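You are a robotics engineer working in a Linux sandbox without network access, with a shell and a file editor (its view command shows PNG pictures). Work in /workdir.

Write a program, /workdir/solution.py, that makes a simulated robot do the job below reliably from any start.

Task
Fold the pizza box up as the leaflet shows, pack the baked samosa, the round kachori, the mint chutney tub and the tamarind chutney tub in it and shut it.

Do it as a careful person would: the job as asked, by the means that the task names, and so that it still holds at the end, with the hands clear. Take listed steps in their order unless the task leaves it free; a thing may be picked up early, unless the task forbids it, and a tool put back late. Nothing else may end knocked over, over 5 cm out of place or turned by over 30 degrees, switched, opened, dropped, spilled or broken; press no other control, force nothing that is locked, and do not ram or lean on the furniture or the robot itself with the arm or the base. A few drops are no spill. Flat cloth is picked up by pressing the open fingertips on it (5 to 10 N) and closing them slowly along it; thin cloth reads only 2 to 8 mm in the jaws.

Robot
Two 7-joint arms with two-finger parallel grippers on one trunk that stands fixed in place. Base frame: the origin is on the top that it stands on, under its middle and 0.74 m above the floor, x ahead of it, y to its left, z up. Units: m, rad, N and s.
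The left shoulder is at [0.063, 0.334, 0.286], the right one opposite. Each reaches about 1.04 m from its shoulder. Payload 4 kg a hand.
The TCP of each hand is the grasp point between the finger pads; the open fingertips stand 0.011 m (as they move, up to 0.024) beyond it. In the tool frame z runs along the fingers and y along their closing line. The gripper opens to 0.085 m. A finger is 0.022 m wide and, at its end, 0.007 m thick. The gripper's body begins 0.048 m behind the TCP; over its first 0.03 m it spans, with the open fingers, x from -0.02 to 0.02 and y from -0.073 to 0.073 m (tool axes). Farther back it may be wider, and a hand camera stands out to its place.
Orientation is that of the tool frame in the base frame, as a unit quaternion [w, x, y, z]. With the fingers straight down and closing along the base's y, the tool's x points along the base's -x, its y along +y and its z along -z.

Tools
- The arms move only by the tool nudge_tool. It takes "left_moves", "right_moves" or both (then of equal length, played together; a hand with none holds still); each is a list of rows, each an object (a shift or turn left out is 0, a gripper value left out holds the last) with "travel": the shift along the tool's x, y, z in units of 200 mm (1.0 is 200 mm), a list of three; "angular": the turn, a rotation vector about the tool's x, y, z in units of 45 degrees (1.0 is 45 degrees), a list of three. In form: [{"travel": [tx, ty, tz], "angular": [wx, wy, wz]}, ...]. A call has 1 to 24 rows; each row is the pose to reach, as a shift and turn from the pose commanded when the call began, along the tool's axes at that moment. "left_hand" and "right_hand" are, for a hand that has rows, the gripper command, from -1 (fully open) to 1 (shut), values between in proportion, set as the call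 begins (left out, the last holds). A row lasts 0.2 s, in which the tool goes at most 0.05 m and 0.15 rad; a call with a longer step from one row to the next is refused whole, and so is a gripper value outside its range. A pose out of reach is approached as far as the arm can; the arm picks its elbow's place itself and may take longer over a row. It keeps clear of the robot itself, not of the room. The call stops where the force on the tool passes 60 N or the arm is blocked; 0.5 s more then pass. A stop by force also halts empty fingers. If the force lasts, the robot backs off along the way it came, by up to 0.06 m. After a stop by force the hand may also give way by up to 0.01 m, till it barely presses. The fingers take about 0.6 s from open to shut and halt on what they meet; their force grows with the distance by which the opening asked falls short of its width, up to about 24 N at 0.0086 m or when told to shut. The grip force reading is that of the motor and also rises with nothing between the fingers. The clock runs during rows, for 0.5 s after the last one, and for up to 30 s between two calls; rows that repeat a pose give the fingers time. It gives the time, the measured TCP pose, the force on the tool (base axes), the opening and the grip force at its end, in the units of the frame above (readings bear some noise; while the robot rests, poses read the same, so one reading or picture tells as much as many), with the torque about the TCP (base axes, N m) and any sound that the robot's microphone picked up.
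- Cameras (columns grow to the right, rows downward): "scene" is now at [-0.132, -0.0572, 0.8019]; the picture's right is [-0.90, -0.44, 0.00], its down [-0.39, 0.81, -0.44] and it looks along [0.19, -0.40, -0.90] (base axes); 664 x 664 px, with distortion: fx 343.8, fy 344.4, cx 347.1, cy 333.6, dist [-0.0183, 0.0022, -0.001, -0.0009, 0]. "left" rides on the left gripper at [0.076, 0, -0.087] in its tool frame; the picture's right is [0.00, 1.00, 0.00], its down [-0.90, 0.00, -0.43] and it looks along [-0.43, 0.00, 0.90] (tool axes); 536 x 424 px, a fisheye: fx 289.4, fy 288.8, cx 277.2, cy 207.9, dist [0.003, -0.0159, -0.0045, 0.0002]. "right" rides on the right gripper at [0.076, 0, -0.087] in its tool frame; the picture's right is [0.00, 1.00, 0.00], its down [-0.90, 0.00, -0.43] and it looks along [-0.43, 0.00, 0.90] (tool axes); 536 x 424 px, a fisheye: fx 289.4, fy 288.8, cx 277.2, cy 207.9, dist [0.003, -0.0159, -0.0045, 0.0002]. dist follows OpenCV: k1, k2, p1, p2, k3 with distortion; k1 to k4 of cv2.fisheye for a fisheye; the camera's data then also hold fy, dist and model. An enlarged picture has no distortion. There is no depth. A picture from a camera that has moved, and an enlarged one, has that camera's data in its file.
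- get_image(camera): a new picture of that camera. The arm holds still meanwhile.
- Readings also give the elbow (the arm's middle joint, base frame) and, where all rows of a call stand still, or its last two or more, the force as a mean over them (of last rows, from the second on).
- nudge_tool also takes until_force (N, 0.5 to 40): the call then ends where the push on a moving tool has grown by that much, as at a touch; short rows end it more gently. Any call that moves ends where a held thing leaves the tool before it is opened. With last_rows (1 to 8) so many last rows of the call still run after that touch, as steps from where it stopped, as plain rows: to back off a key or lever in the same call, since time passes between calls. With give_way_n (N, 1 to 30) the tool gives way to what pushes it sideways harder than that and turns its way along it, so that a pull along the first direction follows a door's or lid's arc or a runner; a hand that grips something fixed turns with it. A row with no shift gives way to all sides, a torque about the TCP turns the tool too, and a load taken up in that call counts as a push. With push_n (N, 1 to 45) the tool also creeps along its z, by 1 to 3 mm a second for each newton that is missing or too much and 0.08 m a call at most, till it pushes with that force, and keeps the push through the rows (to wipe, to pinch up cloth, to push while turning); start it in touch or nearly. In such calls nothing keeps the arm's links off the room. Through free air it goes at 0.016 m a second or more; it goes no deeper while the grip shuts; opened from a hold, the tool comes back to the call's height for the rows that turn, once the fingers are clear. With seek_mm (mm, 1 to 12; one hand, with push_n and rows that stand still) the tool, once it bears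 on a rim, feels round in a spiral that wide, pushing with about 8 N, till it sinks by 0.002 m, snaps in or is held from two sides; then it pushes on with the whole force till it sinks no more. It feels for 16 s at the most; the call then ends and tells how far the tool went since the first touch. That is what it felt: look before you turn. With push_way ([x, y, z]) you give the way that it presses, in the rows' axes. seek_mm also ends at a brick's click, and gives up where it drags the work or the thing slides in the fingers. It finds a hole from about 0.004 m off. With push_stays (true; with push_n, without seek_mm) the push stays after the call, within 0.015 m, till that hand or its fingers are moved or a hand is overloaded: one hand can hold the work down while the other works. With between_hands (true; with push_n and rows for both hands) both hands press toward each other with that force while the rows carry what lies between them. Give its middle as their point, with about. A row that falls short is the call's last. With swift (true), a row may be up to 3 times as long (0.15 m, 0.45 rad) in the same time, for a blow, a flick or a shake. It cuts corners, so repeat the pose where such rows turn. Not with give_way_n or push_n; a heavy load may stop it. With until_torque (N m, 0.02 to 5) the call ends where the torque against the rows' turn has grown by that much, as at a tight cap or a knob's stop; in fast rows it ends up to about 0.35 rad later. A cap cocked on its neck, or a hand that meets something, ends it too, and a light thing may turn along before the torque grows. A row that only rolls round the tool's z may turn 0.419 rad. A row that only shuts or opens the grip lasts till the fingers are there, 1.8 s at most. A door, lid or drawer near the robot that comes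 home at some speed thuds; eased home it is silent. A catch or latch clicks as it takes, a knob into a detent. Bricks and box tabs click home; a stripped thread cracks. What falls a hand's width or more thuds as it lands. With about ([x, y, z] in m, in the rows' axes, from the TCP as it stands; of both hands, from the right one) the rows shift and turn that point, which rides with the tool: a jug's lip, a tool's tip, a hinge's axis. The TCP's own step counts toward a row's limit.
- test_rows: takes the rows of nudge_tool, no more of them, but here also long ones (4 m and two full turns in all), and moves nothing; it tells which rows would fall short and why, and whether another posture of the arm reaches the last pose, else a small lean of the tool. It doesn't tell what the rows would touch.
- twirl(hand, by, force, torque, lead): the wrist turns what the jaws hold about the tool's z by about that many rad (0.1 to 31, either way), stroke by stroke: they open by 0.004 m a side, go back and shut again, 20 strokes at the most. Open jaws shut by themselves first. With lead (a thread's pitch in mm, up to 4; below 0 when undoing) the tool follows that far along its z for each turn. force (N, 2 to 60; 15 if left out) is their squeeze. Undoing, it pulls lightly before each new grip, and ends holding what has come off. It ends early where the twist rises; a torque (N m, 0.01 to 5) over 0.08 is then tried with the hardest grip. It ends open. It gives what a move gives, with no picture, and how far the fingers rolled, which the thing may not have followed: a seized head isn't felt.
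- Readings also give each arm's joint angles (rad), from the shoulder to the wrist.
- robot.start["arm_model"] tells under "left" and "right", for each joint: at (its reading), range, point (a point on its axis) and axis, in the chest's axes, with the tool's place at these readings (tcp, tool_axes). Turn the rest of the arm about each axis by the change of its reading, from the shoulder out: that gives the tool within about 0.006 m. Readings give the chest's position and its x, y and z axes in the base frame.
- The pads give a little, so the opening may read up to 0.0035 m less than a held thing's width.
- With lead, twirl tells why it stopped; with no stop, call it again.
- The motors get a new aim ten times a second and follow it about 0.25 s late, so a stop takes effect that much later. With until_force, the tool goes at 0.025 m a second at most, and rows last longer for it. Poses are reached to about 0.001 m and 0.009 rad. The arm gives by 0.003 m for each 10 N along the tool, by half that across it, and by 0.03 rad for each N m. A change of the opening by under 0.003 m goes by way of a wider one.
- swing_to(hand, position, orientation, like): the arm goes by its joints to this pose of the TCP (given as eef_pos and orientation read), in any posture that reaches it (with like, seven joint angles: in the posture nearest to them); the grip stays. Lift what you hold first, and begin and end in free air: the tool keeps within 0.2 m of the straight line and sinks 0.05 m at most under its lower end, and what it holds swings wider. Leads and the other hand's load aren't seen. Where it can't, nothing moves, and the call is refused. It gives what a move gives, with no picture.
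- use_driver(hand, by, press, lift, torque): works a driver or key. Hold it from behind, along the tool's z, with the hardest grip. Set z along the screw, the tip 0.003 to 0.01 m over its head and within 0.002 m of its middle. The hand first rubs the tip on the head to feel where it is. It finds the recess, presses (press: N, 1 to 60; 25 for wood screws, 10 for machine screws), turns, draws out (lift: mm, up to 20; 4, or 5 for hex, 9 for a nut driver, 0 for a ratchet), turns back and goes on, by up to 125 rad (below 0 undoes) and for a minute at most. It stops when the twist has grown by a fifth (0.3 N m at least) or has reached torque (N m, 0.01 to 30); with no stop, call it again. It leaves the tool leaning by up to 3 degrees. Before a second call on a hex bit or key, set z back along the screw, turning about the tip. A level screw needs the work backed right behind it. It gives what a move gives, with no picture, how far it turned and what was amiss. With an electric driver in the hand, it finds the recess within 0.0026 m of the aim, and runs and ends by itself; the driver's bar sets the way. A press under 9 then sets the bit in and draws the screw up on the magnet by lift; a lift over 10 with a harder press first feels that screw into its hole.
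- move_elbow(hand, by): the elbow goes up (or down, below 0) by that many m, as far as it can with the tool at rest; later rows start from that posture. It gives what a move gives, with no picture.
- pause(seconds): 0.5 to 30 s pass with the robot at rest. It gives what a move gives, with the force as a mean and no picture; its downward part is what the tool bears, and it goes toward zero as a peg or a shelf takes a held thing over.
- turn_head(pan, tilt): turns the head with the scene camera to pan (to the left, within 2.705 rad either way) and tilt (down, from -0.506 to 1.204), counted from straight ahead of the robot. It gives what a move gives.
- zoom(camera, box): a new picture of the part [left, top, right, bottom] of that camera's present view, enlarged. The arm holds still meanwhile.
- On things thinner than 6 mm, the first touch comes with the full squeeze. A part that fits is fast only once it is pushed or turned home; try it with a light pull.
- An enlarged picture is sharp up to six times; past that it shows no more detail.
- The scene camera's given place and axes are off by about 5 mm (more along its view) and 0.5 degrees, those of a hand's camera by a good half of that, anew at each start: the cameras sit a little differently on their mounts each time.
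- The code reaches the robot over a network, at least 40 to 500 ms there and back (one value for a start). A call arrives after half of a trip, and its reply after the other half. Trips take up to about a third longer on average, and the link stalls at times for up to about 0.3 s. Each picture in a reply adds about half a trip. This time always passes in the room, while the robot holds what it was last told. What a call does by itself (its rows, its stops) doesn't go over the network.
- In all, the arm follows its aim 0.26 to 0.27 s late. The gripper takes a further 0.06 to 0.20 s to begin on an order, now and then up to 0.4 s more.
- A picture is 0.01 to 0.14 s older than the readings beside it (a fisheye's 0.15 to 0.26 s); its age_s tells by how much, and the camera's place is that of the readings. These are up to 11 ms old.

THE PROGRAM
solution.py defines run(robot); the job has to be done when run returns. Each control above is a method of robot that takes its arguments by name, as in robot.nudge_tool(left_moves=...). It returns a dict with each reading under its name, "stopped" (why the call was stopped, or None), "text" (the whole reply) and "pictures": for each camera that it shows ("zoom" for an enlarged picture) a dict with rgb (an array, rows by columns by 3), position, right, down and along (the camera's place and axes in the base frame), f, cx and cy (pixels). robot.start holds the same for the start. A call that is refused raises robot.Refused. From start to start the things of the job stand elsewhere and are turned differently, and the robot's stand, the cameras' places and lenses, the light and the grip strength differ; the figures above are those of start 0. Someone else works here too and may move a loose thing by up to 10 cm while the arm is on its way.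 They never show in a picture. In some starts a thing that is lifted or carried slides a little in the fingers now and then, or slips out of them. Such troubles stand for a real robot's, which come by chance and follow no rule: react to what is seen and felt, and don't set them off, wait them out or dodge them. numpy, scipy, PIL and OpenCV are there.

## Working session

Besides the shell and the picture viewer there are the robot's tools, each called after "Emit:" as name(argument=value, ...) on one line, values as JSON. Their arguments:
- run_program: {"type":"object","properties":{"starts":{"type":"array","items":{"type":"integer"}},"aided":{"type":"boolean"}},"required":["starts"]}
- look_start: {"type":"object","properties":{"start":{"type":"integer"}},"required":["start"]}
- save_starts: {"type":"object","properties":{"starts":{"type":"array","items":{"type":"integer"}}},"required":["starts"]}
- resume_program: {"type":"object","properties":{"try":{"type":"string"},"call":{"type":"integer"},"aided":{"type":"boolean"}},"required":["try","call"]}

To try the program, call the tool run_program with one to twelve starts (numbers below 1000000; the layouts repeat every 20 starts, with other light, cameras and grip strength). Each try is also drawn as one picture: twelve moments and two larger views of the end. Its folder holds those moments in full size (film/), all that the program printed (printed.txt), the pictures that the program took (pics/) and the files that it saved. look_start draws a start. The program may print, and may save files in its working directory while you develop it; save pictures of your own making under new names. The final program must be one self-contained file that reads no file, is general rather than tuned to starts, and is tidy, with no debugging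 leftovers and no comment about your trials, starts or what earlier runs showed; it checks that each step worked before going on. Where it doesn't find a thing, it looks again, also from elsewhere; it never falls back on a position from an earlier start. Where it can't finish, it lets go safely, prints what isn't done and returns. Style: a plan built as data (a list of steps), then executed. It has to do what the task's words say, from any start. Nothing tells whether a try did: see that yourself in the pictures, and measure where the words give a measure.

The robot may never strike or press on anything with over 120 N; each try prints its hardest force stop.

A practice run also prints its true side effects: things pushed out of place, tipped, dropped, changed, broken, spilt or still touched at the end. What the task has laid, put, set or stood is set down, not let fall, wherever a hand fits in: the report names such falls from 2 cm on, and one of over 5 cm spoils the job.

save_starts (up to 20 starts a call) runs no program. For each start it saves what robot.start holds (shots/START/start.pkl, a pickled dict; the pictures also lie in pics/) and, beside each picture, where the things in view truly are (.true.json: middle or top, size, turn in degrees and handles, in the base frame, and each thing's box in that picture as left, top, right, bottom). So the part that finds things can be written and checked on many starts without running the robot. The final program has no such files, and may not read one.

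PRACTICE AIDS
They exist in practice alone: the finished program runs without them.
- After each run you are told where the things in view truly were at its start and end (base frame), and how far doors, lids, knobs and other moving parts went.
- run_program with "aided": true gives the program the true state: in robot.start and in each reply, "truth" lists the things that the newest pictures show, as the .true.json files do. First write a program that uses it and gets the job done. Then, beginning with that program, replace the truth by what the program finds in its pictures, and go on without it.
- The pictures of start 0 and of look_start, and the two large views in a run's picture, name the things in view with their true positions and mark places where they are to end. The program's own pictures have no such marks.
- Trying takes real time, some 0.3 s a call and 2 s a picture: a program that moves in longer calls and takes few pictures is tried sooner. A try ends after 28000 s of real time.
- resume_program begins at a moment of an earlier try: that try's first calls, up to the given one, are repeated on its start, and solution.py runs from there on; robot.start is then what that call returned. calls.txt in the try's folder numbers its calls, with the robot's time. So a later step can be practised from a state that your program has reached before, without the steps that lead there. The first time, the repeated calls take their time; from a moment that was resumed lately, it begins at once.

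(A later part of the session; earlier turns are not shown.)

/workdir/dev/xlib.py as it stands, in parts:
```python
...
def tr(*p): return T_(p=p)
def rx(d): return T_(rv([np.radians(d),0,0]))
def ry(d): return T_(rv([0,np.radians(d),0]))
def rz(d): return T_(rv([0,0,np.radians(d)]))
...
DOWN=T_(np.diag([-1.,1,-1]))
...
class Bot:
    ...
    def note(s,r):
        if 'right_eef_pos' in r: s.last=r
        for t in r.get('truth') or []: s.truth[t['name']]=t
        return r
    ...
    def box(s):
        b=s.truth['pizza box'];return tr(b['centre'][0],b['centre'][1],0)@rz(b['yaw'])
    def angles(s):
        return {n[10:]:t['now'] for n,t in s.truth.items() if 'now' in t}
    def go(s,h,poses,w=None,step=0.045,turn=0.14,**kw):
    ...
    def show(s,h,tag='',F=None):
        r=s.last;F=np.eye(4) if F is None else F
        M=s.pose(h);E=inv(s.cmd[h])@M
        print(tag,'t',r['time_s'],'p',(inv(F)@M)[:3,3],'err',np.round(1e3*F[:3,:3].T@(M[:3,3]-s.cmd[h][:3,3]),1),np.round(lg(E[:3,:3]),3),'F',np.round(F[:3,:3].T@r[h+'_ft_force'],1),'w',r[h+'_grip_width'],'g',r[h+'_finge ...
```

```bash
cd /workdir; cut -c1-260 runs/003_start0/printed.txt; ls runs/003_start0/pics | head -30; head -8 runs/003_start0/calls.txt
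```

```text
time_s: 2.4
left_eef_pos: [0.5413, -0.0479, 0.3318]
left_orientation: [0.0, 0.0, 1.0, 0.0]
left_ft_force: [0.0, 0.3, -0.1]
left_moment: [0.04, 0.01, -0.01]
left_grip_width: 0.0854
left_finger_force: 0.0
left_joint angles: [0.621, 0.815, -0.157, 0.552, 0.117, 1.78, 2.436]
left_elbow: [0.3147, 0.1551, 0.5757]
right_eef_pos: [0.1843, -0.6799, 0.2508]
right_orientation: [-0.001, -0.052, 0.999, 0.001]
right_ft_force: [0.2, 0.3, -0.3]
right_moment: [-0.05, 0.02, 0.01]
right_grip_width: 0.0853
right_finger_force: 0.1
right_joint angles: [-0.6, 0.251, 0.791, 1.827, -0.194, 1.143, -1.581]
right_elbow: [0.1464, -0.396, 0.6906]
right joints allow a turn about the tool's z of: [2.443, -4.887]
chest position: [-0.0, 0.0001, 0.2858]
chest axes: [[1.0, -0.0001, 0.0], [0.0001, 1.0, 0.0], [0.0, 0.0, 1.0]]
head pan, tilt: [-1.115, 1.115] [] 2.527996063232422 dict_keys(['stopped', 'text', 'time_s', 'left_eef_pos', 'left_orientation', 'left_ft_force', 'left_moment', 'left_grip_width', 'left_finger_force', 'left_joint angles', 'left_elbow', 'right_eef_pos', 'right_
above t 2.4 p [-0.0005 -0.0021  0.2508] err [-0.5 -2.1  0.8] [-0.002  0.002  0.001] F [-0.2 -0.3 -0.3] w 0.0853 g 0.1 
taken 1.8417901992797852 dict_keys(['stopped', 'text', 'taken', 'truth', 'pictures'])
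low t 4.0 p [-0.0012 -0.0022  0.0319] err [-1.2 -2.2  1.9] [-0.006  0.002  0.001] F [-0.2  0.   0.5] w 0.0853 g 0.1 
low 0.085 t 5.2 p [-0.0022 -0.0015  0.0352] err [-2.2 -1.5  1.2] [-0.002 -0.     0.001] F [ 0.7  0.4 -0.1] w 0.0853 g 0.1 
touch t 7.5 p [-0.     -0.0003  0.0138] err [0. 0. 0.] [-0. -0.  0.] F [ 0.2 -0.2  0.8] w 0.0853 g 0.7 stopped in row 9 (right hand): the force on the tool changed by as much as was asked; the commanded pose now lies on the row's line, as far along as the tool
4.463312387466431
stay t 8.5 p [-0.     -0.0001  0.0139] err [0.  0.2 0.1] [-0. -0.  0.] F [-0.5  0.3  1.8] w 0.0853 g 0.5 
+2 t 9.7 p [-0.0001  0.0001  0.0137] err [-0.1  0.4  1.9] [ 0.002 -0.002 -0.   ] F [-1.7 -0.8  4.2] w 0.0855 g 0.2 
-15 t 10.7 p [ 0.0009 -0.0004  0.0276] err [ 0.9 -0.1  0.8] [-0. -0.  0.] F [0.5 0.  0.7] w 0.0851 g 0.0 
low 0.07 t 12.3 p [0.0008 0.0003 0.0344] err [0.8 0.3 0.4] [-0.002 -0.     0.001] F [0.  0.1 0.2] w 0.0697 g 0.0 
touch t 14.4 p [0.0004 0.0008 0.0191] err [0. 0. 0.] [-0. -0.  0.] F [ 0.2 -0.2  0.8] w 0.0707 g 0.0 stopped in row 7 (right hand): the force on the tool changed by as much as was asked; the commanded pose now lies on the row's line, as far along as the tool g
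3.056880474090576
stay t 15.4 p [0.0003 0.001  0.0191] err [-0.1  0.2  0. ] [-0. -0.  0.] F [0.3 0.3 1.9] w 0.0707 g 0.0 
+2 t 16.5 p [0.0003 0.0011 0.0189] err [-0.1  0.3  1.8] [0.002 0.    0.   ] F [-0.7 -0.   5.2] w 0.0707 g 0.1 
-15 t 17.5 p [0.0005 0.0003 0.0319] err [ 0.2 -0.4 -0.2] [0.002 0.    0.   ] F [ 0.3 -0.2  0.1] w 0.0707 g 0.0 
low 0.055 t 18.7 p [0.0005 0.0005 0.0338] err [ 0.5  0.5 -0.2] [0.    0.    0.001] F [ 0.6  0.7 -0.5] w 0.0552 g 0.1 
touch t 20.5 p [ 0.0004 -0.0003  0.023 ] err [0. 0. 0.] [0. 0. 0.] F [ 0.6 -0.5  0.6] w 0.0552 g 0.0 stopped in row 6 (right hand): the force on the tool changed by as much as was asked; the commanded pose now lies on the row's line, as far along as the tool g
2.7835941314697266
stay t 21.4 p [ 0.0003 -0.0002  0.023 ] err [-0.1  0.1  0. ] [0. 0. 0.] F [-0.1 -0.6  1.3] w 0.0552 g 0.1 
+2 t 22.6 p [ 0.0002 -0.0001  0.0229] err [-0.2  0.2  1.9] [ 0.    -0.002  0.   ] F [ 0.8 -1.1  4.1] w 0.0552 g 0.4 
-15 t 23.6 p [0.     0.0001 0.0349] err [-0.4  0.4 -1.1] [0.002 0.    0.   ] F [0.7 0.1 0.6] w 0.0552 g 0.0 
low 0.04 t 24.8 p [-0.0009 -0.0001  0.0328] err [-0.9 -0.1 -1.2] [0.    0.    0.001] F [-0.5 -0.5  0.3] w 0.04 g 0.1 
touch t 26.2 p [-0.0002  0.001   0.0255] err [0. 0. 0.] [0. 0. 0.] F [-0.8  0.2  0.3] w 0.0402 g 0.0 stopped in row 5 (right hand): the force on the tool changed by as much as was asked; the commanded pose now lies on the row's line, as far along as the tool g
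1.6271803379058838
stay t 27.2 p [-0.0009 -0.0003  0.0255] err [-0.7 -1.3  0. ] [0. 0. 0.] F [1.  0.4 0.6] w 0.0402 g 0.1 
+2 t 28.4 p [-0.0008 -0.      0.0253] err [-0.6 -1.   1.8] [ 0.    -0.002  0.   ] F [-1.2 -2.   3.6] w 0.0402 g 0.4 
-15 t 29.4 p [-0.0006 -0.0009  0.0386] err [-0.4 -2.   0.1] [ 0.002 -0.002  0.   ] F [0.3 0.5 0.8] w 0.0402 g 0.1 
low 0.02 t 30.5 p [ 0.0002 -0.0018  0.0334] err [ 0.2 -1.8 -0.6] [ 0.    -0.002  0.001] F [-1.2  0.1 -1. ] w 0.0204 g 0.0 
touch t 32.0 p [-0.0002 -0.0008  0.027 ] err [0. 0. 0.] [0. 0. 0.] F [-0.9  0.5  0.3] w 0.0204 g 0.0 stopped in row 4 (right hand): the force on the tool changed by as much as was asked; the commanded pose now lies on the row's line, as far along as the tool g
2.208446502685547
stay t 32.9 p [-0.0001 -0.0009  0.027 ] err [ 0.1 -0.1  0. ] [0. 0. 0.] F [-0.3  0.   0. ] w 0.0201 g 0.1 
+2 t 34.1 p [-0.0002 -0.0008  0.0269] err [-0.  -0.   1.9] [ 0.    -0.002  0.   ] F [-0.2  0.1  4.6] w 0.0205 g 0.4 
-15 t 35.1 p [ 0.0001 -0.0019  0.0401] err [ 0.3 -1.1  0.1] [ 0.    -0.002  0.   ] F [-0.3  0.3 -0.3] w 0.0205 g 0.0 
low 0 t 36.2 p [ 0.0009 -0.0015  0.0341] err [ 0.9 -1.5  0.1] [ 0.002 -0.002  0.001] F [ 0.   0.3 -0.2] w 0.0 g 18.3 
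touch t 37.7 p [ 0.0004 -0.0004  0.027 ] err [0. 0. 0.] [-0.  0.  0.] F [-0.1  0.3  0.9] w 0.0 g 13.8 stopped in row 4 (right hand): the force on the tool changed by as much as was asked; the commanded pose now lies on the row's line, as far along as the tool 
1.5920684337615967
stay t 38.6 p [ 0.0004 -0.0004  0.027 ] err [0. 0. 0.] [-0.  0.  0.] F [ 0.7 -0.4 -0.1] w 0.0 g 13.9 
+2 t 39.8 p [ 0.0004 -0.0004  0.0269] err [ 0.  -0.   1.9] [-0.  0.  0.] F [ 1.1 -0.2  5.8] w 0.0 g 13.7 
-15 t 40.8 p [ 0.0003 -0.0006  0.04  ] err [-0.  -0.2  0. ] [-0.  0.  0.] F [1.1 0.1 0.2] w 0.0 g 18.4 
time_s: 40.8
left_eef_pos: [0.5414, -0.0476, 0.3315]
left_orientation: [0.0, 0.0, 1.0, 0.0]
left_ft_force: [-0.3, 0.0, -0.8]
left_moment: [0.01, 0.02, 0.0]
left_grip_width: 0.0854
left_finger_force: 0.1
left_joint angles: [0.621, 0.815, -0.157, 0.552, 0.117, 1.78, 2.436]
left_elbow: [0.3088, 0.156, 0.5768]
right_eef_pos: [0.1836, -0.6814, 0.04]
right_orientation: [0.001, -0.052, 0.999, -0.001]
right_ft_force: [-1.1, -0.2, 0.2]
right_moment: [0.0, -0.03, -0.01]
right_grip_width: 0.0
right_finger_force: 18.4
right_joint angles: [-0.853, 0.644, 0.536, 2.115, -0.639, 0.543, -1.175]
right_elbow: [0.2251, -0.5228, 0.6196]
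right joints allow a turn about the tool's z of: [2.443, -5.934]
chest position: [-0.0, 0.0001, 0.2858]
chest axes: [[1.0, 0.0, 0.0], [0.0, 1.0, 0.0], [0.0, 0.0, 1.0]]
head pan, tilt: [-1.115, 1.115]
{'stopped': None, 'text': "right hand would fall short: row 2, 3 (row 2: the arm would meet the robot's body; short by 0.088 m and 0.0 rad; no clear posture reaches the last pose from here)", 'right hand would fall short': "row 2, 3 (row 2: the arm would meet 
000_left.json
000_left.png
000_right.json
000_right.png
000_scene.json
000_scene.png
002_right.json
002_right.png
1 2.4 s nudge_tool
2 2.4 s get_image
3 4.0 s nudge_tool
4 5.2 s nudge_tool
5 7.5 s nudge_tool
6 8.5 s nudge_tool
7 9.7 s nudge_tool
8 10.7 s nudge_tool
```

View /workdir/runs/003_start0/pics/002_right.png

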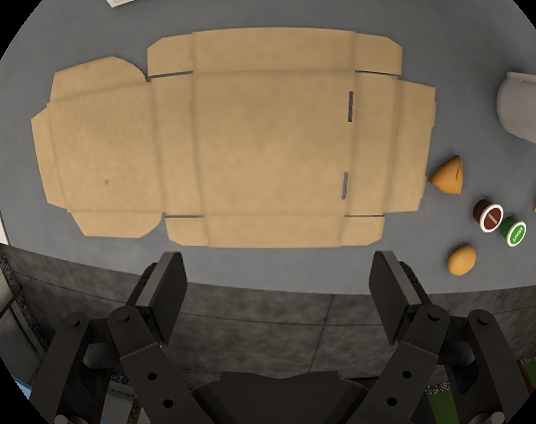

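```bash
cd /workdir; cat >> dev/xlib.py <<'E'
def tip(w): return 0.0242-0.059+np.sqrt(0.059**2-(w/2-0.005)**2)
def lever(H,w,phi,u,z,flip=False):
    # H: x outward. inner finger's lowest corner at (u,z); phi>0 raises the outer finger
    back=0.007 if phi>0 else 0.0
    return H@tr(u,0,z)@ry(-phi)@tr(w/2+back,0,tip(w))@rz(90 if flip else -90)@DOWN
def peek(b,cam,*names):
    b.note(b.r.get_image(camera=cam));A=b.angles()
    t=b.truth['pizza box']
    print('   >>',{k:v for k,v in A.items() if abs(v)>0.5},t['centre'],t['yaw'],t['tilt'])
E
cat > dev/e2.py <<'E'
def run(robot):
    b=Bot(robot);B=b.box();h='right'
    H=B@rz(180)@tr(0.0915,0,0)
    fl=False
    L=0.051;u=-0.024
    b.go(h,[tr(0,0,0.2)@lever(H,0.08,0.01,u,0.003,fl),lever(H,0.08,-2.3,u+0.007,0.010,fl)],w=0.08);b.show(h,'above',H)
    b.go(h,[lever(H,0.08,-2.3,u+0.007,0.0,fl)],step=0.004);b.show(h,'press',H)
    peek(b,'right')
    for th,sq,hh in [(0,0.002,0),(8,0.002,0),(18,0.002,0),(30,0.002,0.002),(45,0.001,0.008),(60,0,0.018),(75,0,0.03),(90,0,0.04)]:
        E=np.array([L*np.cos(np.radians(th))+0.0015*np.sin(np.radians(th)),0.0015+L*np.sin(np.radians(th))])-[u,0.003]
        d=np.linalg.norm(E);phi=np.degrees(np.arctan2(E[1],E[0])-np.arcsin((0.0015+hh)/d))
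        w=E@[np.cos(np.radians(phi)),np.sin(np.radians(phi))]-0.007-sq
        r=b.go(h,[lever(H,w,phi,u+(0.007 if phi<=0 else 0),0.0,fl)],w=w);b.show(h,'th %g phi %.1f w %.4f'%(th,phi,w),H)
        peek(b,'right')
    b.go(h,[lever(H,0.085,phi,u,0.01,fl)]*2,w=0.085);b.show(h,'rel',H)
    peek(b,'right')
    b.go(h,[tr(0,0,0.15)@b.cmd[h]]);peek(b,'right')
    b.note(robot.pause(seconds=10));peek(b,'right')
E
cat dev/xlib.py dev/e2.py > solution.py
```

```text
(no output)
```

Emit:
run_program(starts=[0], aided=true)

```text
start 0: the program ran to its end; ended at 28 s after 25 calls; force stops 0; side effects: none; picture: runs/004_start0/film.png
truly, at the start (base frame, m): pizza box middle [0.184, -0.682, 0.002], turned -174.0 degrees; baked samosa middle [0.186, -0.438, 0.013], turned 79.0 degrees; pizza box inside top [0.184, -0.684, 0.003], turned -174.0 degrees; round kachori middle [0.326, -0.357, 0.014], turned 140.0 degrees; mint chutney tub middle [0.261, -0.263, 0.016], turned -21.0 degrees; tamarind chutney tub middle [0.237, -0.346, 0.016], turned 64.0 degrees; pizza box left front ear middle [0.288, -0.549, 0.002], turned to -0.0 degrees (shut 90.0, open 0.0); pizza box left side middle [0.301, -0.671, 0.002], turned to 0.0 degrees (shut 90.0, open 0.0); pizza box left back ear middle [0.313, -0.792, 0.002], turned to 0.0 degrees (shut 90.0, open 0.0); pink cone lid middle [0.295, -0.075, 0.01], turned 90.0 degrees; brown cone lid middle [0.295, 0.015, 0.01], turned 90.0 degrees; pizza box front wall middle [0.172, -0.561, 0.002], turned to -0.0 degrees (shut 90.0, open 0.0); pizza box wall top middle [0.169, -0.532, 0.002], turned to -0.0 degrees (shut 90.0, open 0.0); pizza box inner wall middle [0.166, -0.504, 0.002], turned to 0.0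 degrees (shut 90.0, open 0.0); chocolate kulfi cone middle [0.19, -0.03, 0.056], turned 90.0 degrees; mango kulfi cone middle [0.19, -0.095, 0.056], turned 90.0 degrees
truly, at the end (base frame, m): pizza box middle [0.189, -0.681, 0.002], turned -175.0 degrees; baked samosa middle [0.186, -0.438, 0.013], turned 79.0 degrees; pizza box inside top [0.19, -0.683, 0.003], turned -175.0 degrees; round kachori middle [0.326, -0.357, 0.014], turned 140.0 degrees; mint chutney tub middle [0.261, -0.263, 0.016], turned -21.0 degrees; tamarind chutney tub middle [0.237, -0.346, 0.016], turned 64.0 degrees; pizza box left side middle [0.306, -0.67, 0.002], turned to 1.1 degrees (shut 90.0, open 0.0); pizza box left front ear middle [0.295, -0.548, 0.002], turned to 0.0 degrees (shut 90.0, open 0.0); pizza box left back ear middle [0.317, -0.791, 0.002], turned to 0.1 degrees (shut 90.0, open 0.0); pizza box front wall middle [0.178, -0.559, 0.002], turned to 0.0 degrees (shut 90.0, open 0.0); pizza box back wall middle [0.201, -0.803, 0.002], turned to 0.0 degrees (shut 90.0, open 0.0); pizza box wall top middle [0.176, -0.53, 0.002], turned to -0.0 degrees (shut 90.0, open 0.0); pizza box inner wall middle [0.173, -0.502, 0.002], turned to -0.0 degrees (shut 90.0, open 0.0); pizza box right side middle [0.073, -0.692, 0.002], turned to 0.1 degrees (shut 90.0, open 0.0); pizza box left lid wing middle [0.319, -0.913, 0.002], turned to 0.0 degrees (shut 90.0, open 0.0); pizza box right front ear middle [0.062, -0.57, 0.002], turned to 0.0 degrees (shut 90.0, open 0.0)
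truly, parts that move: pizza box left front ear turns from 90 (shut) to 0 (open) degrees: -0 at the start, -0 to -0 on the way, 0 at the end; pizza box left side turns from 90 (shut) to 0 (open) degrees: 0 at the start, 0 to 1.1 on the way, 1.1 at the end; pizza box left back ear turns from 90 (shut) to 0 (open) degrees: 0 at the start, 0 to 0.1 on the way, 0.1 at the end; pizza box front wall turns from 90 (shut) to 0 (open) degrees: -0 at the start, -0 to -0 on the way, 0 at the end; pizza box wall top turns from 90 (shut) to 0 (open) degrees: -0 at the start, -0 to -0 on the way, -0 at the end; pizza box inner wall turns from 90 (shut) to 0 (open) degrees: 0 at the start, 0 to 0 on the way, -0 at the end; pizza box back wall turns from 90 (shut) to 0 (open) degrees: -0 at the start, -0 to -0 on the way, 0 at the end; pizza box right side turns from 90 (shut) to 0 (open) degrees: 0 at the start, 0 to 0.1 on the way, 0.1 at the end
above t 3.8 p [ 0.0251 -0.0012  0.02  ] err [ 1.6 -1.2 -1.1] [-0.002  0.001  0.003] F [-0.5  0.8  0.4] w 0.0803 g 0.0 
press t 5.0 p [ 0.0252 -0.0012  0.0138] err [ 1.7 -1.2  2.7] [-0.005 -0.002  0.   ] F [1.  0.5 6.4] w 0.0813 g 2.0 
   >> {} [0.184, -0.682, 0.002] -174.0 0
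th 0 phi -2.3 w 0.0660 t 5.8 p [ 0.0195 -0.0015  0.0184] err [ 2.8 -1.5  2.6] [-0.005  0.    -0.   ] F [ 2.7 -0.8  5.9] w 0.0672 g 2.4 
   >> {} [0.185, -0.682, 0.002] -174.0 0
th 8 phi 3.1 w 0.0659 t 6.7 p [ 0.0155 -0.0013  0.0206] err [ 0.5 -1.3  1.3] [ 0.006 -0.007 -0.006] F [ 0.  -1.7  3.7] w 0.0672 g 0.9 
   >> {'left side': 1.1} [0.184, -0.682, 0.002] -174.0 0
th 18 phi 9.9 w 0.0653 t 7.6 p [ 0.0121 -0.001   0.025 ] err [-0.  -1.   1.1] [ 0.003 -0.006 -0.001] F [0.8 0.  0.4] w 0.067 g 0.0 
   >> {'left side': 1.1} [0.184, -0.682, 0.002] -174.0 0
th 30 phi 16.5 w 0.0639 t 9.0 p [ 0.0077 -0.0001  0.0291] err [-0.6 -0.1  1.1] [0.001 0.003 0.001] F [0.3 0.4 2.9] w 0.0644 g 0.7 
   >> {'left side': 1.1} [0.184, -0.682, 0.002] -174.0 0
th 45 phi 21.7 w 0.0616 t 10.4 p [ 0.0031 -0.001   0.0327] err [-1.2 -1.   1.8] [ 0.004 -0.001 -0.001] F [-1.1 -0.2  3.7] w 0.0624 g 0.5 
   >> {'left side': 1.1} [0.186, -0.682, 0.002] -174.0 0
th 60 phi 22.9 w 0.0564 t 11.7 p [ 0.0004 -0.0005  0.0333] err [-0.5 -0.5  1.7] [ 0.003 -0.005 -0.002] F [ 0.9 -1.4  3.2] w 0.0564 g 0.1 
   >> {'left side': 1.1} [0.187, -0.681, 0.002] -175.0 0
th 75 phi 20.2 w 0.0458 t 13.1 p [-0.0037  0.      0.0319] err [-0.4  0.   1.5] [-0.005 -0.     0.001] F [-0.3  1.1  3.1] w 0.0455 g 0.0 
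   >> {'left side': 1.1} [0.187, -0.681, 0.002] -175.0 0
th 90 phi 14.6 w 0.0301 t 14.5 p [-0.0094  0.0001  0.0292] err [-0.9  0.1  1.1] [0.001 0.001 0.001] F [0.2 0.8 3. ] w 0.0302 g 0.1 
   >> {'left side': 1.1} [0.188, -0.681, 0.002] -175.0 0
rel t 15.5 p [0.0211 0.0009 0.0324] err [-0.1  0.9 -0.4] [-0.     0.005  0.004] F [ 0.7 -0.3 -0.2] w 0.0851 g 0.1 
   >> {'left side': 1.1} [0.189, -0.681, 0.002] -175.0 0
   >> {'left side': 1.1} [0.189, -0.681, 0.002] -175.0 0
   >> {'left side': 1.1} [0.189, -0.681, 0.002] -175.0 0
```

```bash
cd /workdir; cat > dev/e2.py <<'E'
def run(robot):
    b=Bot(robot);B=b.box();h='right'
    fl=False
    L=0.051;u=-0.024
    for SQ,pr in((0.005,0.002),(0.009,0.004),(0.014,0.006)):
        H=b.box()@rz(180)@tr(0.0915,0,0)
        b.go(h,[tr(0,0,0.06)@lever(H,0.08,0.01,u,0.003,fl),lever(H,0.08,-2.3,u+0.007,0.010,fl)],w=0.08);b.show(h,'above',H)
        b.go(h,[lever(H,0.08,-2.3,u+0.007,-pr,fl)],step=0.004);b.show(h,'press',H)
        for th,sq,hh in [(0,SQ,0),(6,SQ,0),(15,SQ,0),(30,SQ*0.7,0.002),(45,SQ*0.4,0.006),(60,0,0.018)]:
            E=np.array([L*np.cos(np.radians(th))+0.0015*np.sin(np.radians(th)),0.0015+L*np.sin(np.radians(th))])-[u,0.003]
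            d=np.linalg.norm(E);phi=np.degrees(np.arctan2(E[1],E[0])-np.arcsin((0.0015+hh)/d))
            w=E@[np.cos(np.radians(phi)),np.sin(np.radians(phi))]-0.007-sq
            r=b.go(h,[lever(H,w,phi,u+(0.007 if phi<=0 else 0),-pr,fl)]*2,w=w);b.show(h,'th %g phi %.1f w %.4f'%(th,phi,w),H)
            peek(b,'right')
            if th==15 and b.angles()['left side']<5: break
        b.go(h,[lever(H,0.085,phi,u,0.01,fl)]*2,w=0.085);b.show(h,'rel',H)
        b.go(h,[tr(0,0,0.1)@b.cmd[h]]);peek(b,'right')
        if b.angles()['left side']>10: break
    b.note(robot.pause(seconds=10));peek(b,'right')
E
cat dev/xlib.py dev/e2.py > solution.py
```

```text
(no output)
```

Emit:
run_program(starts=[0], aided=true)

```text
start 0: the program ran to its end; ended at 43 s after 41 calls; force stops 0; side effects: none; picture: runs/005_start0/film.png
truly, at the start (base frame, m): pizza box middle [0.184, -0.682, 0.002], turned -174.0 degrees; baked samosa middle [0.186, -0.438, 0.013], turned 79.0 degrees; pizza box inside top [0.184, -0.684, 0.003], turned -174.0 degrees; round kachori middle [0.326, -0.357, 0.014], turned 140.0 degrees; mint chutney tub middle [0.261, -0.263, 0.016], turned -21.0 degrees; tamarind chutney tub middle [0.237, -0.346, 0.016], turned 64.0 degrees; pizza box left front ear middle [0.288, -0.549, 0.002], turned to -0.0 degrees (shut 90.0, open 0.0); pizza box left side middle [0.301, -0.671, 0.002], turned to 0.0 degrees (shut 90.0, open 0.0); pizza box left back ear middle [0.313, -0.792, 0.002], turned to 0.0 degrees (shut 90.0, open 0.0); pink cone lid middle [0.295, -0.075, 0.01], turned 90.0 degrees; brown cone lid middle [0.295, 0.015, 0.01], turned 90.0 degrees; pizza box front wall middle [0.172, -0.561, 0.002], turned to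 -0.0 degrees (shut 90.0, open 0.0); pizza box wall top middle [0.169, -0.532, 0.002], turned to -0.0 degrees (shut 90.0, open 0.0); pizza box inner wall middle [0.166, -0.504, 0.002], turned to 0.0 degrees (shut 90.0, open 0.0); chocolate kulfi cone middle [0.19, -0.03, 0.056], turned 90.0 degrees; mango kulfi cone middle [0.19, -0.095, 0.056], turned 90.0 degrees
truly, at the end (base frame, m): pizza box middle [0.173, -0.686, 0.002], turned -174.0 degrees; baked samosa middle [0.186, -0.438, 0.013], turned 79.0 degrees; pizza box inside top [0.174, -0.688, 0.003], turned -174.0 degrees; round kachori middle [0.326, -0.357, 0.014], turned 140.0 degrees; mint chutney tub middle [0.261, -0.263, 0.016], turned -21.0 degrees; tamarind chutney tub middle [0.237, -0.346, 0.016], turned 64.0 degrees; pizza box left side middle [0.29, -0.674, 0.002], turned to 1.5 degrees (shut 90.0, open 0.0); pizza box left front ear middle [0.277, -0.552, 0.002], turned to 0.3 degrees (shut 90.0, open 0.0); pizza box left back ear middle [0.302, -0.795, 0.002], turned to 0.1 degrees (shut 90.0, open 0.0); pizza box front wall middle [0.161, -0.564, 0.002], turned to 0.1 degrees (shut 90.0, open 0.0); pizza box back wall middle [0.186, -0.807, 0.002], turned to -0.0 degrees (shut 90.0, open 0.0); pizza box wall top middle [0.158, -0.535, 0.002], turned to -0.1 degrees (shut 90.0, open 0.0); pizza box inner wall middle [0.155, -0.507, 0.002], turned to -0.0 degrees (shut 90.0, open 0.0); pizza box right side middle [0.057, -0.698, 0.002], turned to 0.1 degrees (shut 90.0, open 0.0); pizza box left lid wing middle [0.305, -0.916, 0.002], turned to 0.1 degrees (shut 90.0, open 0.0); pizza box right back ear middle [0.069, -0.819, 0.002], turned to 0.3 degrees (shut 90.0, open 0.0)
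truly, parts that move: pizza box left front ear turns from 90 (shut) to 0 (open) degrees: -0 at the start, -0 to 0.3 on the way, 0.3 at the end; pizza box left side turns from 90 (shut) to 0 (open) degrees: 0 at the start, 0 to 11.5 on the way, 1.5 at the end; pizza box left back ear turns from 90 (shut) to 0 (open) degrees: 0 at the start, 0 to 0.1 on the way, 0.1 at the end; pizza box front wall turns from 90 (shut) to 0 (open) degrees: -0 at the start, -0 to 0.5 on the way, 0.1 at the end; pizza box wall top turns from 90 (shut) to 0 (open) degrees: -0 at the start, -0.1 to -0 on the way, -0.1 at the end; pizza box inner wall turns from 90 (shut) to 0 (open) degrees: 0 at the start, 0 to 0 on the way, -0 at the end; pizza box back wall turns from 90 (shut) to 0 (open) degrees: -0 at the start, -0 to 0.1 on the way, -0 at the end; pizza box right side turns from 90 (shut) to 0 (open) degrees: 0 at the start, 0 to 0.1 on the way, 0.1 at the end
.0590 t 14.2 p [ 0.0162 -0.0008  0.0193] err [ 3.  -0.8  5.6] [-0.003 -0.001  0.   ] F [ 4.2  1.  15.3] w 0.0638 g 11.7 
   >> {} [0.179, -0.685, 0.002] -174.0 0
th 6 phi 1.8 w 0.0590 t 15.3 p [ 0.0149 -0.0006  0.0214] err [ 3.  -0.6  5.4] [ 0.007 -0.005 -0.003] F [ 4.6  1.8 14. ] w 0.0636 g 10.7 
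   >> {'left side': 4.8} [0.179, -0.685, 0.002] -174.0 0
th 15 phi 7.9 w 0.0586 t 16.5 p [ 0.0063 -0.0012  0.0244] err [0. 0. 0.] [0. 0. 0.] F [ 1.3 -0.   0.3] w 0.0607 g 0.1 stopped in row 2 (right hand): the held thing left the tool; the commanded pose is now the measured one
   >> {} [0.176, -0.685, 0.002] -174.0 0
rel t 17.6 p [ 0.0237 -0.0005  0.0265] err [ 0.1 -0.5 -0.9] [-0.001 -0.002  0.001] F [-0.1 -0.5  0.1] w 0.085 g 0.1 
   >> {} [0.176, -0.685, 0.002] -174.0 0
above t 20.2 p [0.0217 0.0007 0.0207] err [-1.8  0.7 -0.4] [-0.003 -0.001 -0.003] F [-0.5  0.2 -0.8] w 0.0802 g 0.0 
press t 21.5 p [ 0.0231 -0.0009  0.0122] err [-0.3 -0.9  7.1] [-0.003 -0.004 -0.006] F [-1.3  3.7 16.5] w 0.0844 g 8.3 
th 0 phi -2.3 w 0.0540 t 23.0 p [ 0.0146 -0.0015  0.0199] err [ 3.8 -1.5  7.1] [-0.003 -0.004 -0.003] F [ 7.3  0.7 18.4] w 0.0606 g 15.5 
   >> {'left side': 0.7} [0.17, -0.687, 0.002] -174.0 0
th 6 phi 1.8 w 0.0540 t 24.1 p [ 0.0127 -0.0019  0.0219] err [ 3.3 -1.9  6.9] [ 0.013 -0.005 -0.006] F [ 4.5  1.8 17.1] w 0.0599 g 12.3 
   >> {'left side': 4.5} [0.169, -0.688, 0.002] -174.0 0
th 15 phi 7.9 w 0.0536 t 25.6 p [ 0.0101 -0.002   0.0254] err [ 3.4 -2.   6.9] [ 0.014 -0.005 -0.008] F [ 4.4  1.7 18.6] w 0.0595 g 13.4 
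   >> {'left side': 11.5} [0.168, -0.688, 0.002] -174.0 0
th 30 phi 16.5 w 0.0561 t 27.1 p [ 0.0028 -0.0022  0.026 ] err [0. 0. 0.] [ 0.  0. -0.] F [1.3 0.9 2.7] w 0.0577 g 0.0 stopped in row 3 (right hand): the held thing left the tool; the commanded pose is now the measured one
   >> {'left side': 1.4} [0.173, -0.687, 0.002] -174.0 0
th 45 phi 23.4 w 0.0572 t 28.6 p [ 0.0001 -0.0005  0.0254] err [-1.  -0.5 -0.4] [ 0.003 -0.004 -0.003] F [-0.2 -0.3  2.4] w 0.0598 g 0.3 
   >> {'left side': 1.4} [0.176, -0.686, 0.002] -174.0 0
th 60 phi 22.9 w 0.0564 t 29.7 p [-0.     -0.0005  0.0253] err [-0.9 -0.5 -0.3] [-0.    -0.005 -0.003] F [-1.4 -0.2  4.3] w 0.0587 g 0.9 
   >> {'left side': 1.4} [0.176, -0.686, 0.002] -175.0 0
rel t 30.7 p [ 0.0161 -0.0002  0.0372] err [-1.3 -0.2 -2. ] [-0.    -0.005 -0.003] F [ 0.3  0.2 -0.4] w 0.0848 g 0.1 
   >> {'left side': 1.5} [0.173, -0.686, 0.002] -174.0 0
   >> {'left side': 1.5} [0.173, -0.686, 0.002] -174.0 0
```

```bash
cd /workdir; cat > dev/e2.py <<'E'
def run(robot):
    b=Bot(robot);B=b.box();h='right'
    fl=False
    L=0.051;u=-0.034
    for SQ,pr in((0.007,0.004),(0.010,0.005),(0.014,0.006)):
        H=b.box()@rz(180)@tr(0.0915,0,0)
        b.go(h,[tr(0,0,0.06)@lever(H,0.085,0.01,u,0.003,fl),lever(H,0.085,-2.3,u+0.007,0.010,fl)],w=0.085)
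        b.go(h,[lever(H,0.085,-2.3,u+0.007,-0.001,fl)],step=0.004);b.show(h,'press',H)
        w=L-u-0.007-SQ
        r=b.go(h,[lever(H,w,-2.3,u+0.007,-pr,fl)]*2,w=w);b.show(h,'pinch',H)
        r=b.go(h,[lever(H,w,p,u,-pr,fl) for p in(3,10,17)]);b.show(h,'roll',H)
        peek(b,'right')
        if b.angles()['left side']>15:
            r=b.go(h,[lever(H,w-0.008,p,u,-pr,fl) for p in(20,24)],w=w-0.008);b.show(h,'roll',H)
            peek(b,'right')
            r=b.go(h,[lever(H,w-0.018,p,u,-pr,fl) for p in(24,24)],w=w-0.018);b.show(h,'roll',H)
            peek(b,'right')
        b.go(h,[lever(H,0.085,20,u,0.01,fl)]*2,w=0.085);b.show(h,'rel',H)
        b.go(h,[tr(0,0,0.1)@b.cmd[h]]);peek(b,'right')
        if b.angles()['left side']>10: break
    b.note(robot.pause(seconds=10));peek(b,'right')
E
cat dev/xlib.py dev/e2.py > solution.py
```

```text
(no output)
```

Emit:
run_program(starts=[0], aided=true)

```text
start 0: the program ran to its end; ended at 37 s after 30 calls; force stops 0; side effects: none; picture: runs/006_start0/film.png
truly, at the start (base frame, m): pizza box middle [0.184, -0.682, 0.002], turned -174.0 degrees; baked samosa middle [0.186, -0.438, 0.013], turned 79.0 degrees; pizza box inside top [0.184, -0.684, 0.003], turned -174.0 degrees; round kachori middle [0.326, -0.357, 0.014], turned 140.0 degrees; mint chutney tub middle [0.261, -0.263, 0.016], turned -21.0 degrees; tamarind chutney tub middle [0.237, -0.346, 0.016], turned 64.0 degrees; pizza box left front ear middle [0.288, -0.549, 0.002], turned to -0.0 degrees (shut 90.0, open 0.0); pizza box left side middle [0.301, -0.671, 0.002], turned to 0.0 degrees (shut 90.0, open 0.0); pizza box left back ear middle [0.313, -0.792, 0.002], turned to 0.0 degrees (shut 90.0, open 0.0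); pink cone lid middle [0.295, -0.075, 0.01], turned 90.0 degrees; brown cone lid middle [0.295, 0.015, 0.01], turned 90.0 degrees; pizza box front wall middle [0.172, -0.561, 0.002], turned to -0.0 degrees (shut 90.0, open 0.0); pizza box wall top middle [0.169, -0.532, 0.002], turned to -0.0 degrees (shut 90.0, open 0.0); pizza box inner wall middle [0.166, -0.504, 0.002], turned to 0.0 degrees (shut 90.0, open 0.0); chocolate kulfi cone middle [0.19, -0.03, 0.056], turned 90.0 degrees; mango kulfi cone middle [0.19, -0.095, 0.056], turned 90.0 degrees
truly, at the end (base frame, m): pizza box middle [0.16, -0.684, 0.002], turned -174.0 degrees; baked samosa middle [0.186, -0.438, 0.013], turned 79.0 degrees; pizza box inside top [0.16, -0.686, 0.003], turned -174.0 degrees; round kachori middle [0.326, -0.357, 0.014], turned 140.0 degrees; mint chutney tub middle [0.261, -0.263, 0.016], turned -21.0 degrees; tamarind chutney tub middle [0.237, -0.346, 0.016], turned 64.0 degrees; pizza box left side middle [0.276, -0.673, 0.005], turned to 7.6 degrees (shut 90.0, open 0.0); pizza box left back ear middle [0.288, -0.794, 0.005], turned to 0.3 degrees (shut 90.0, open 0.0); pizza box left front ear middle [0.264, -0.551, 0.005], turned to -0.0 degrees (shut 90.0, open 0.0); pizza box back wall middle [0.172, -0.806, 0.002], turned to 0.0 degrees (shut 90.0, open 0.0); pizza box front wall middle [0.148, -0.562, 0.002], turned to 0.0 degrees (shut 90.0, open 0.0); pizza box wall top middle [0.145, -0.534, 0.002], turned to -0.0 degrees (shut 90.0, open 0.0); pizza box inner wall middle [0.143, -0.505, 0.002], turned to 0.0 degrees (shut 90.0, open 0.0); pizza box right side middle [0.043, -0.696, 0.002], turned to 0.2 degrees (shut 90.0, open 0.0); pizza box left lid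 wing middle [0.29, -0.915, 0.002], turned to 0.1 degrees (shut 90.0, open 0.0); pizza box right back ear middle [0.055, -0.817, 0.002], turned to 0.3 degrees (shut 90.0, open 0.0)
truly, parts that move: pizza box left front ear turns from 90 (shut) to 0 (open) degrees: -0 at the start, -0 to -0 on the way, -0 at the end; pizza box left side turns from 90 (shut) to 0 (open) degrees: 0 at the start, 0 to 25.2 on the way, 7.6 at the end; pizza box left back ear turns from 90 (shut) to 0 (open) degrees: 0 at the start, 0 to 0.3 on the way, 0.3 at the end; pizza box front wall turns from 90 (shut) to 0 (open) degrees: -0 at the start, -0 to 0.1 on the way, 0 at the end; pizza box wall top turns from 90 (shut) to 0 (open) degrees: -0 at the start, -0 to -0 on the way, -0 at the end; pizza box inner wall turns from 90 (shut) to 0 (open) degrees: 0 at the start, 0 to 0 on the way, 0 at the end; pizza box back wall turns from 90 (shut) to 0 (open) degrees: -0 at the start, -0 to 0.1 on the way, 0 at the end; pizza box right side turns from 90 (shut) to 0 (open) degrees: 0 at the start, 0 to 0.2 on the way, 0.2 at the end
press t 4.3 p [ 0.0165 -0.0001  0.0122] err [ 0.6 -0.1  4.2] [-0.008  0.    -0.003] F [0.2 3.  9.3] w 0.0857 g 1.0 
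pinch t 5.8 p [ 0.012  -0.002   0.0159] err [ 2.9 -2.   5.6] [-0.008  0.    -0.003] F [ 1.6 -0.1 12.3] w 0.0748 g 9.4 
roll t 7.2 p [ 0.0005 -0.0021  0.0234] err [0. 0. 0.] [ 0. -0. -0.] F [-0.7  0.2  3.4] w 0.0728 g 1.1 stopped in row 3 (right hand): the held thing left the tool; the commanded pose is now the measured one
   >> {} [0.184, -0.683, 0.002] -174.0 0
rel t 8.2 p [0.0092 0.0004 0.0378] err [0.4 0.4 0.8] [-0.001  0.002 -0.001] F [ 0.   0.4 -0.4] w 0.0854 g 0.0 
   >> {} [0.183, -0.683, 0.002] -174.0 0
press t 12.2 p [ 0.017  -0.0005  0.012 ] err [ 1.1 -0.5  4. ] [-0.007 -0.003 -0.006] F [0.7 1.7 8.1] w 0.0855 g 0.7 
pinch t 13.2 p [ 0.0118 -0.0011  0.0171] err [ 4.1 -1.1  6.9] [-0.008  0.    -0.006] F [ 3.   0.8 12.5] w 0.0723 g 9.2 
roll t 14.7 p [-0.0009 -0.001   0.0251] err [0. 0. 0.] [-0. -0.  0.] F [-0.1  0.6  1. ] w 0.0692 g 0.1 stopped in row 3 (right hand): the held thing left the tool; the commanded pose is now the measured one
   >> {'left side': 3.2} [0.181, -0.682, 0.002] -175.0 0
rel t 15.8 p [0.009  0.0008 0.0368] err [ 0.2  0.8 -0.2] [ 0.006 -0.005  0.   ] F [-0.9 -0.5  0.1] w 0.085 g 0.0 
   >> {'left side': 3.2} [0.181, -0.683, 0.002] -175.0 0
press t 19.8 p [0.018  0.0001 0.0118] err [2.1 0.1 3.8] [-0.003 -0.001  0.001] F [0.8 2.2 8.4] w 0.0854 g 1.2 
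pinch t 20.8 p [ 0.0109 -0.0019  0.0181] err [ 5.2 -1.9  7.7] [-0.004 -0.006 -0.003] F [ 5.2  1.3 16.9] w 0.0689 g 10.9 
roll t 21.9 p [ 0.0003 -0.0017  0.0261] err [ 2.2 -1.7  3.8] [ 0.007 -0.009 -0.008] F [ 3.3 -1.1  7.2] w 0.068 g 6.8 
   >> {'left side': 24.9} [0.171, -0.684, 0.002] -175.0 0
roll t 23.1 p [-0.0086 -0.0009  0.0254] err [0. 0. 0.] [-0. -0.  0.] F [-0.9 -0.1  3.5] w 0.0587 g 0.2 stopped in row 2 (right hand): the held thing left the tool; the commanded pose is now the measured one
   >> {'left side': 7.6} [0.16, -0.685, 0.002] -174.0 0
roll t 24.1 p [-0.0137  0.      0.0256] err [ 1.6  0.  -0.1] [ 0.004  0.001 -0.005] F [-0.3 -2.1  3.3] w 0.0483 g 0.0 
   >> {'left side': 7.6} [0.161, -0.684, 0.002] -175.0 0
rel t 25.2 p [ 0.0108 -0.      0.0361] err [ 1.9 -0.  -0.9] [-0.002  0.004 -0.005] F [-0.1 -1.   0. ] w 0.0855 g 0.1 
   >> {'left side': 7.6} [0.16, -0.684, 0.002] -174.0 0
   >> {'left side': 7.6} [0.16, -0.684, 0.002] -174.0 0
```

```bash
cd /workdir; cat > dev/e2.py <<'E'
def run(robot):
    b=Bot(robot);h='right';peek(b,'right')
    fl=False
    L=0.051;u=-0.034
    for TH in (30,45,70,90,105):
        H=b.box()@rz(180)@tr(0.0915,0,0);t0=b.angles()['left side']
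        b.go(h,[tr(0,0,0.08)@lever(H,0.085,0.01,u,0.003,fl),lever(H,0.085,-2.3,u+0.007,0.010,fl)],w=0.085)
        b.go(h,[lever(H,0.085,-2.3,u+0.007,-0.002,fl)],step=0.004)
        h0=L*np.sin(np.radians(t0))
        for th in np.linspace(t0,TH,1+int((TH-t0)/12+1)):
            hh=max(h0,np.interp(th,[20,45,60,75,90],[0,0.014,0.028,0.04,0.045]));sq=np.interp(th,[10,60],[0.009,0.002])
            E=np.array([L*np.cos(np.radians(th))+0.0015*np.sin(np.radians(th)),0.0015+L*np.sin(np.radians(th))])-[u,0.003]
            d=np.linalg.norm(E);phi=np.degrees(np.arctan2(E[1],E[0])-np.arcsin((0.0015+hh)/d))
            w=E@[np.cos(np.radians(phi)),np.sin(np.radians(phi))]-0.007-sq
            r=b.go(h,[lever(H,w,phi,u+(0.007 if phi<=0 else 0),-0.005,fl)]*2,w=w)
        b.show(h,'th %g phi %.1f w %.4f'%(th,phi,w),H)
        peek(b,'right')
        b.go(h,[lever(H,0.085,max(phi,0.1),u,0.006,fl)]*3,w=0.085)
        b.go(h,[tr(0,0,0.1)@b.cmd[h]]);peek(b,'right')
    b.note(robot.pause(seconds=10));peek(b,'right')
E
cat dev/xlib.py dev/e2.py > solution.py; tail -4 runs/006_start0/calls.txt
```

```text
27 26.4 s nudge_tool
28 26.4 s get_image
29 37.0 s pause
30 37.0 s get_image
```

Emit:
resume_program(try="006_start0", call=27, aided=true)

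```text
start 0: the program ran to its end; ended at 99 s after 66 calls; force stops 0; side effects: none; picture: runs/007_start0/film.png
truly, at the start (base frame, m): pizza box middle [0.184, -0.682, 0.002], turned -174.0 degrees; baked samosa middle [0.186, -0.438, 0.013], turned 79.0 degrees; pizza box inside top [0.184, -0.684, 0.003], turned -174.0 degrees; round kachori middle [0.326, -0.357, 0.014], turned 140.0 degrees; mint chutney tub middle [0.261, -0.263, 0.016], turned -21.0 degrees; tamarind chutney tub middle [0.237, -0.346, 0.016], turned 64.0 degrees; pizza box left front ear middle [0.288, -0.549, 0.002], turned to -0.0 degrees (shut 90.0, open 0.0); pizza box left side middle [0.301, -0.671, 0.002], turned to 0.0 degrees (shut 90.0, open 0.0); pizza box left back ear middle [0.313, -0.792, 0.002], turned to 0.0 degrees (shut 90.0, open 0.0); pink cone lid middle [0.295, -0.075, 0.01], turned 90.0 degrees; brown cone lid middle [0.295, 0.015, 0.01], turned 90.0 degrees; pizza box front wall middle [0.172, -0.561, 0.002], turned to -0.0 degrees (shut 90.0, open 0.0); pizza box wall top middle [0.169, -0.532, 0.002], turned to -0.0 degrees (shut 90.0, open 0.0); pizza box inner wall middle [0.166, -0.504, 0.002], turned to 0.0 degrees (shut 90.0, open 0.0); chocolate kulfi cone middle [0.19, -0.03, 0.056], turned 90.0 degrees; mango kulfi cone middle [0.19, -0.095, 0.056], turned 90.0 degrees
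truly, at the end (base frame, m): pizza box middle [0.056, -0.7, 0.002], turned -174.0 degrees; baked samosa middle [0.186, -0.438, 0.013], turned 79.0 degrees; pizza box inside top [0.056, -0.702, 0.003], turned -174.0 degrees; round kachori middle [0.326, -0.357, 0.014], turned 140.0 degrees; mint chutney tub middle [0.261, -0.263, 0.016], turned -21.0 degrees; tamarind chutney tub middle [0.237, -0.346, 0.016], turned 64.0 degrees; pizza box left side middle [0.172, -0.689, 0.006], turned to 9.3 degrees (shut 90.0, open 0.0); pizza box left front ear middle [0.16, -0.567, 0.006], turned to -0.0 degrees (shut 90.0, open 0.0); pizza box left back ear middle [0.184, -0.81, 0.006], turned to 0.3 degrees (shut 90.0, open 0.0); pizza box front wall middle [0.044, -0.578, 0.002], turned to 0.3 degrees (shut 90.0, open 0.0); pizza box back wall middle [0.068, -0.822, 0.002], turned to 0.0 degrees (shut 90.0, open 0.0); pizza box wall top middle [0.041, -0.55, 0.002], turned to -0.0 degrees (shut 90.0, open 0.0); pizza box inner wall middle [0.039, -0.521, 0.002], turned to 0.0 degrees (shut 90.0, open 0.0); pizza box left lid wing middle [0.186, -0.931, 0.002], turned to 0.2 degrees (shut 90.0, open 0.0); pizza box right side middle [-0.061, -0.711, 0.002], turned to 0.2 degrees (shut 90.0, open 0.0); pizza box lid middle [0.079, -0.938, 0.002], turned to -0.0 degrees (shut 90.0, open 0.0)
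truly, parts that move: pizza box left front ear turns from 90 (shut) to 0 (open) degrees: -0 at the start, -0 to -0 on the way, -0 at the end; pizza box left side turns from 90 (shut) to 0 (open) degrees: 0 at the start, 0 to 30.1 on the way, 9.3 at the end; pizza box left back ear turns from 90 (shut) to 0 (open) degrees: 0 at the start, 0 to 0.3 on the way, 0.3 at the end; pizza box front wall turns from 90 (shut) to 0 (open) degrees: -0 at the start, -0 to 0.4 on the way, 0.3 at the end; pizza box wall top turns from 90 (shut) to 0 (open) degrees: -0 at the start, -0 to -0 on the way, -0 at the end; pizza box inner wall turns from 90 (shut) to 0 (open) degrees: 0 at the start, 0 to 0 on the way, 0 at the end; pizza box back wall turns from 90 (shut) to 0 (open) degrees: -0 at the start, -0 to 0.1 on the way, 0 at the end; pizza box right side turns from 90 (shut) to 0 (open) degrees: 0 at the start, 0 to 0.5 on the way, 0.2 at the end
   >> {'left side': 7.6} [0.16, -0.684, 0.002] -174.0 0
th 30 phi 11.2 w 0.0689 t 32.7 p [ 0.0054 -0.0013  0.0237] err [ 1.9 -1.3  4.6] [ 0.017 -0.006 -0.002] F [ 1.8  0.3 12.6] w 0.0728 g 10.2 
   >> {'left side': 24.1} [0.156, -0.685, 0.002] -175.0 0
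   >> {'left side': 7.0} [0.154, -0.685, 0.002] -174.0 0
th 45 phi 14.6 w 0.0664 t 43.8 p [ 0.0021 -0.0017  0.0225] err [ 1.5 -1.7  0.9] [ 0.011 -0.004 -0.001] F [ 2.3 -0.6  4.3] w 0.0701 g 4.0 
   >> {'left side': 19.2} [0.144, -0.688, 0.002] -174.0 0
   >> {'left side': 7.8} [0.144, -0.688, 0.002] -174.0 0
th 70 phi 9.1 w 0.0505 t 55.7 p [-0.0024 -0.0021  0.0253] err [ 3.  -2.1  4.9] [ 0.004 -0.004  0.002] F [ 3.2 -0.2 11.8] w 0.0543 g 7.5 
   >> {'left side': 14.4} [0.121, -0.692, 0.002] -174.0 0
   >> {'left side': 8.9} [0.129, -0.691, 0.002] -174.0 0
th 90 phi 4.6 w 0.0303 t 70.2 p [-0.008  -0.0037  0.0281] err [ 5.7 -3.7  8.1] [ 0.005 -0.002 -0.004] F [ 7.4 -0.2 19.8] w 0.0404 g 20.9 
   >> {'left side': 14.6, 'right back ear': 0.6} [0.094, -0.698, 0.002] -174.0 0
   >> {'left side': 8.7, 'right back ear': 0.6} [0.094, -0.697, 0.002] -174.0 0
th 105 phi 3.1 w 0.0158 t 85.9 p [-0.0142 -0.0041  0.0275] err [ 6.2 -4.1  7.6] [ 0.003 -0.005 -0.   ] F [ 7.8 -1.8 17.5] w 0.0404 g 19.9 
   >> {'left side': 14.3} [0.052, -0.703, 0.002] -174.0 0
   >> {'left side': 9.3} [0.056, -0.7, 0.002] -174.0 0
   >> {'left side': 9.3} [0.056, -0.7, 0.002] -174.0 0
```

```bash
cd /workdir; cat > dev/e3.py <<'E'
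def run(robot):
    b=Bot(robot);B=b.box();h='right';g='left'
    L=0.051
    hold=B@tr(0.0,-0.04,0.003)@rx(45)@tr(0,0,0.0242)@rz(90)@DOWN
    b.go(g,[tr(0,0,0.15)@hold,tr(0,0,0.02)@hold],w=0.0);b.show(g,'hold',B)
    b.go(g,[tr(0,0,-0.01)@hold],until_force=5,step=0.004);b.show(g,'hold',B)
    b.go(g,[tr(0,0,-0.008)@b.cmd[g]]*2);b.show(g,'hold',B)
    H=B@rz(180)@tr(0.0915,-0.03,0)
    def fing(u,z,lean=0): return H@tr(u,0,z)@ry(lean)@tr(0.011,0,0.0242)@DOWN
    b.go(h,[fing(L+0.01,0.15),fing(L+0.008,0.01)],w=0.0);b.show(h,'above',H)
    b.go(h,[fing(L+0.008,-0.001)],step=0.004);b.show(h,'down',H)
    b.go(h,[fing(L-0.005,-0.0005)]*2,step=0.004);b.show(h,'push',H)
    def arc(th,r,lean=0,hh=0.002): return fing(r*np.cos(np.radians(th))+0.0015*np.sin(np.radians(th)),r*np.sin(np.radians(th))+0.0015-hh,lean)
    b.go(h,[arc(t,L-0.005) for t in (7,15,22,30)]);b.show(h,'30',H);peek(b,'right')
    b.go(h,[arc(t,L-0.003) for t in (38,45)]);b.show(h,'45',H);peek(b,'right')
    for TH in (45,60,75,90,105,120,135):
        ts=np.arange(TH-15,TH+1,5) if TH>45 else [45]
        if TH>45:
            b.go(h,[arc(t,0.036,0,0) for t in ts]+[arc(TH,0.036,0,0)]*2);b.show(h,str(TH),H);peek(b,'right')
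        else:
            b.go(h,[arc(t,L-0.002) for t in (35,25,20)]);b.go(h,[fing(L+0.004,0.002)]);b.show(h,'rel',H);peek(b,'right')
            b.go(h,[fing(L+0.004,0.001),fing(L-0.008,0.002),fing(L-0.012,0.015),arc(45,0.043,0,0.008)]);peek(b,'right')
            continue
        b.go(h,[arc(t,0.036,0,0) for t in np.arange(TH-5,max(TH-70,14),-10)]);b.show(h,'back',H);peek(b,'right')
E
cat dev/xlib.py dev/e3.py > solution.py
```

```text
(no output)
```

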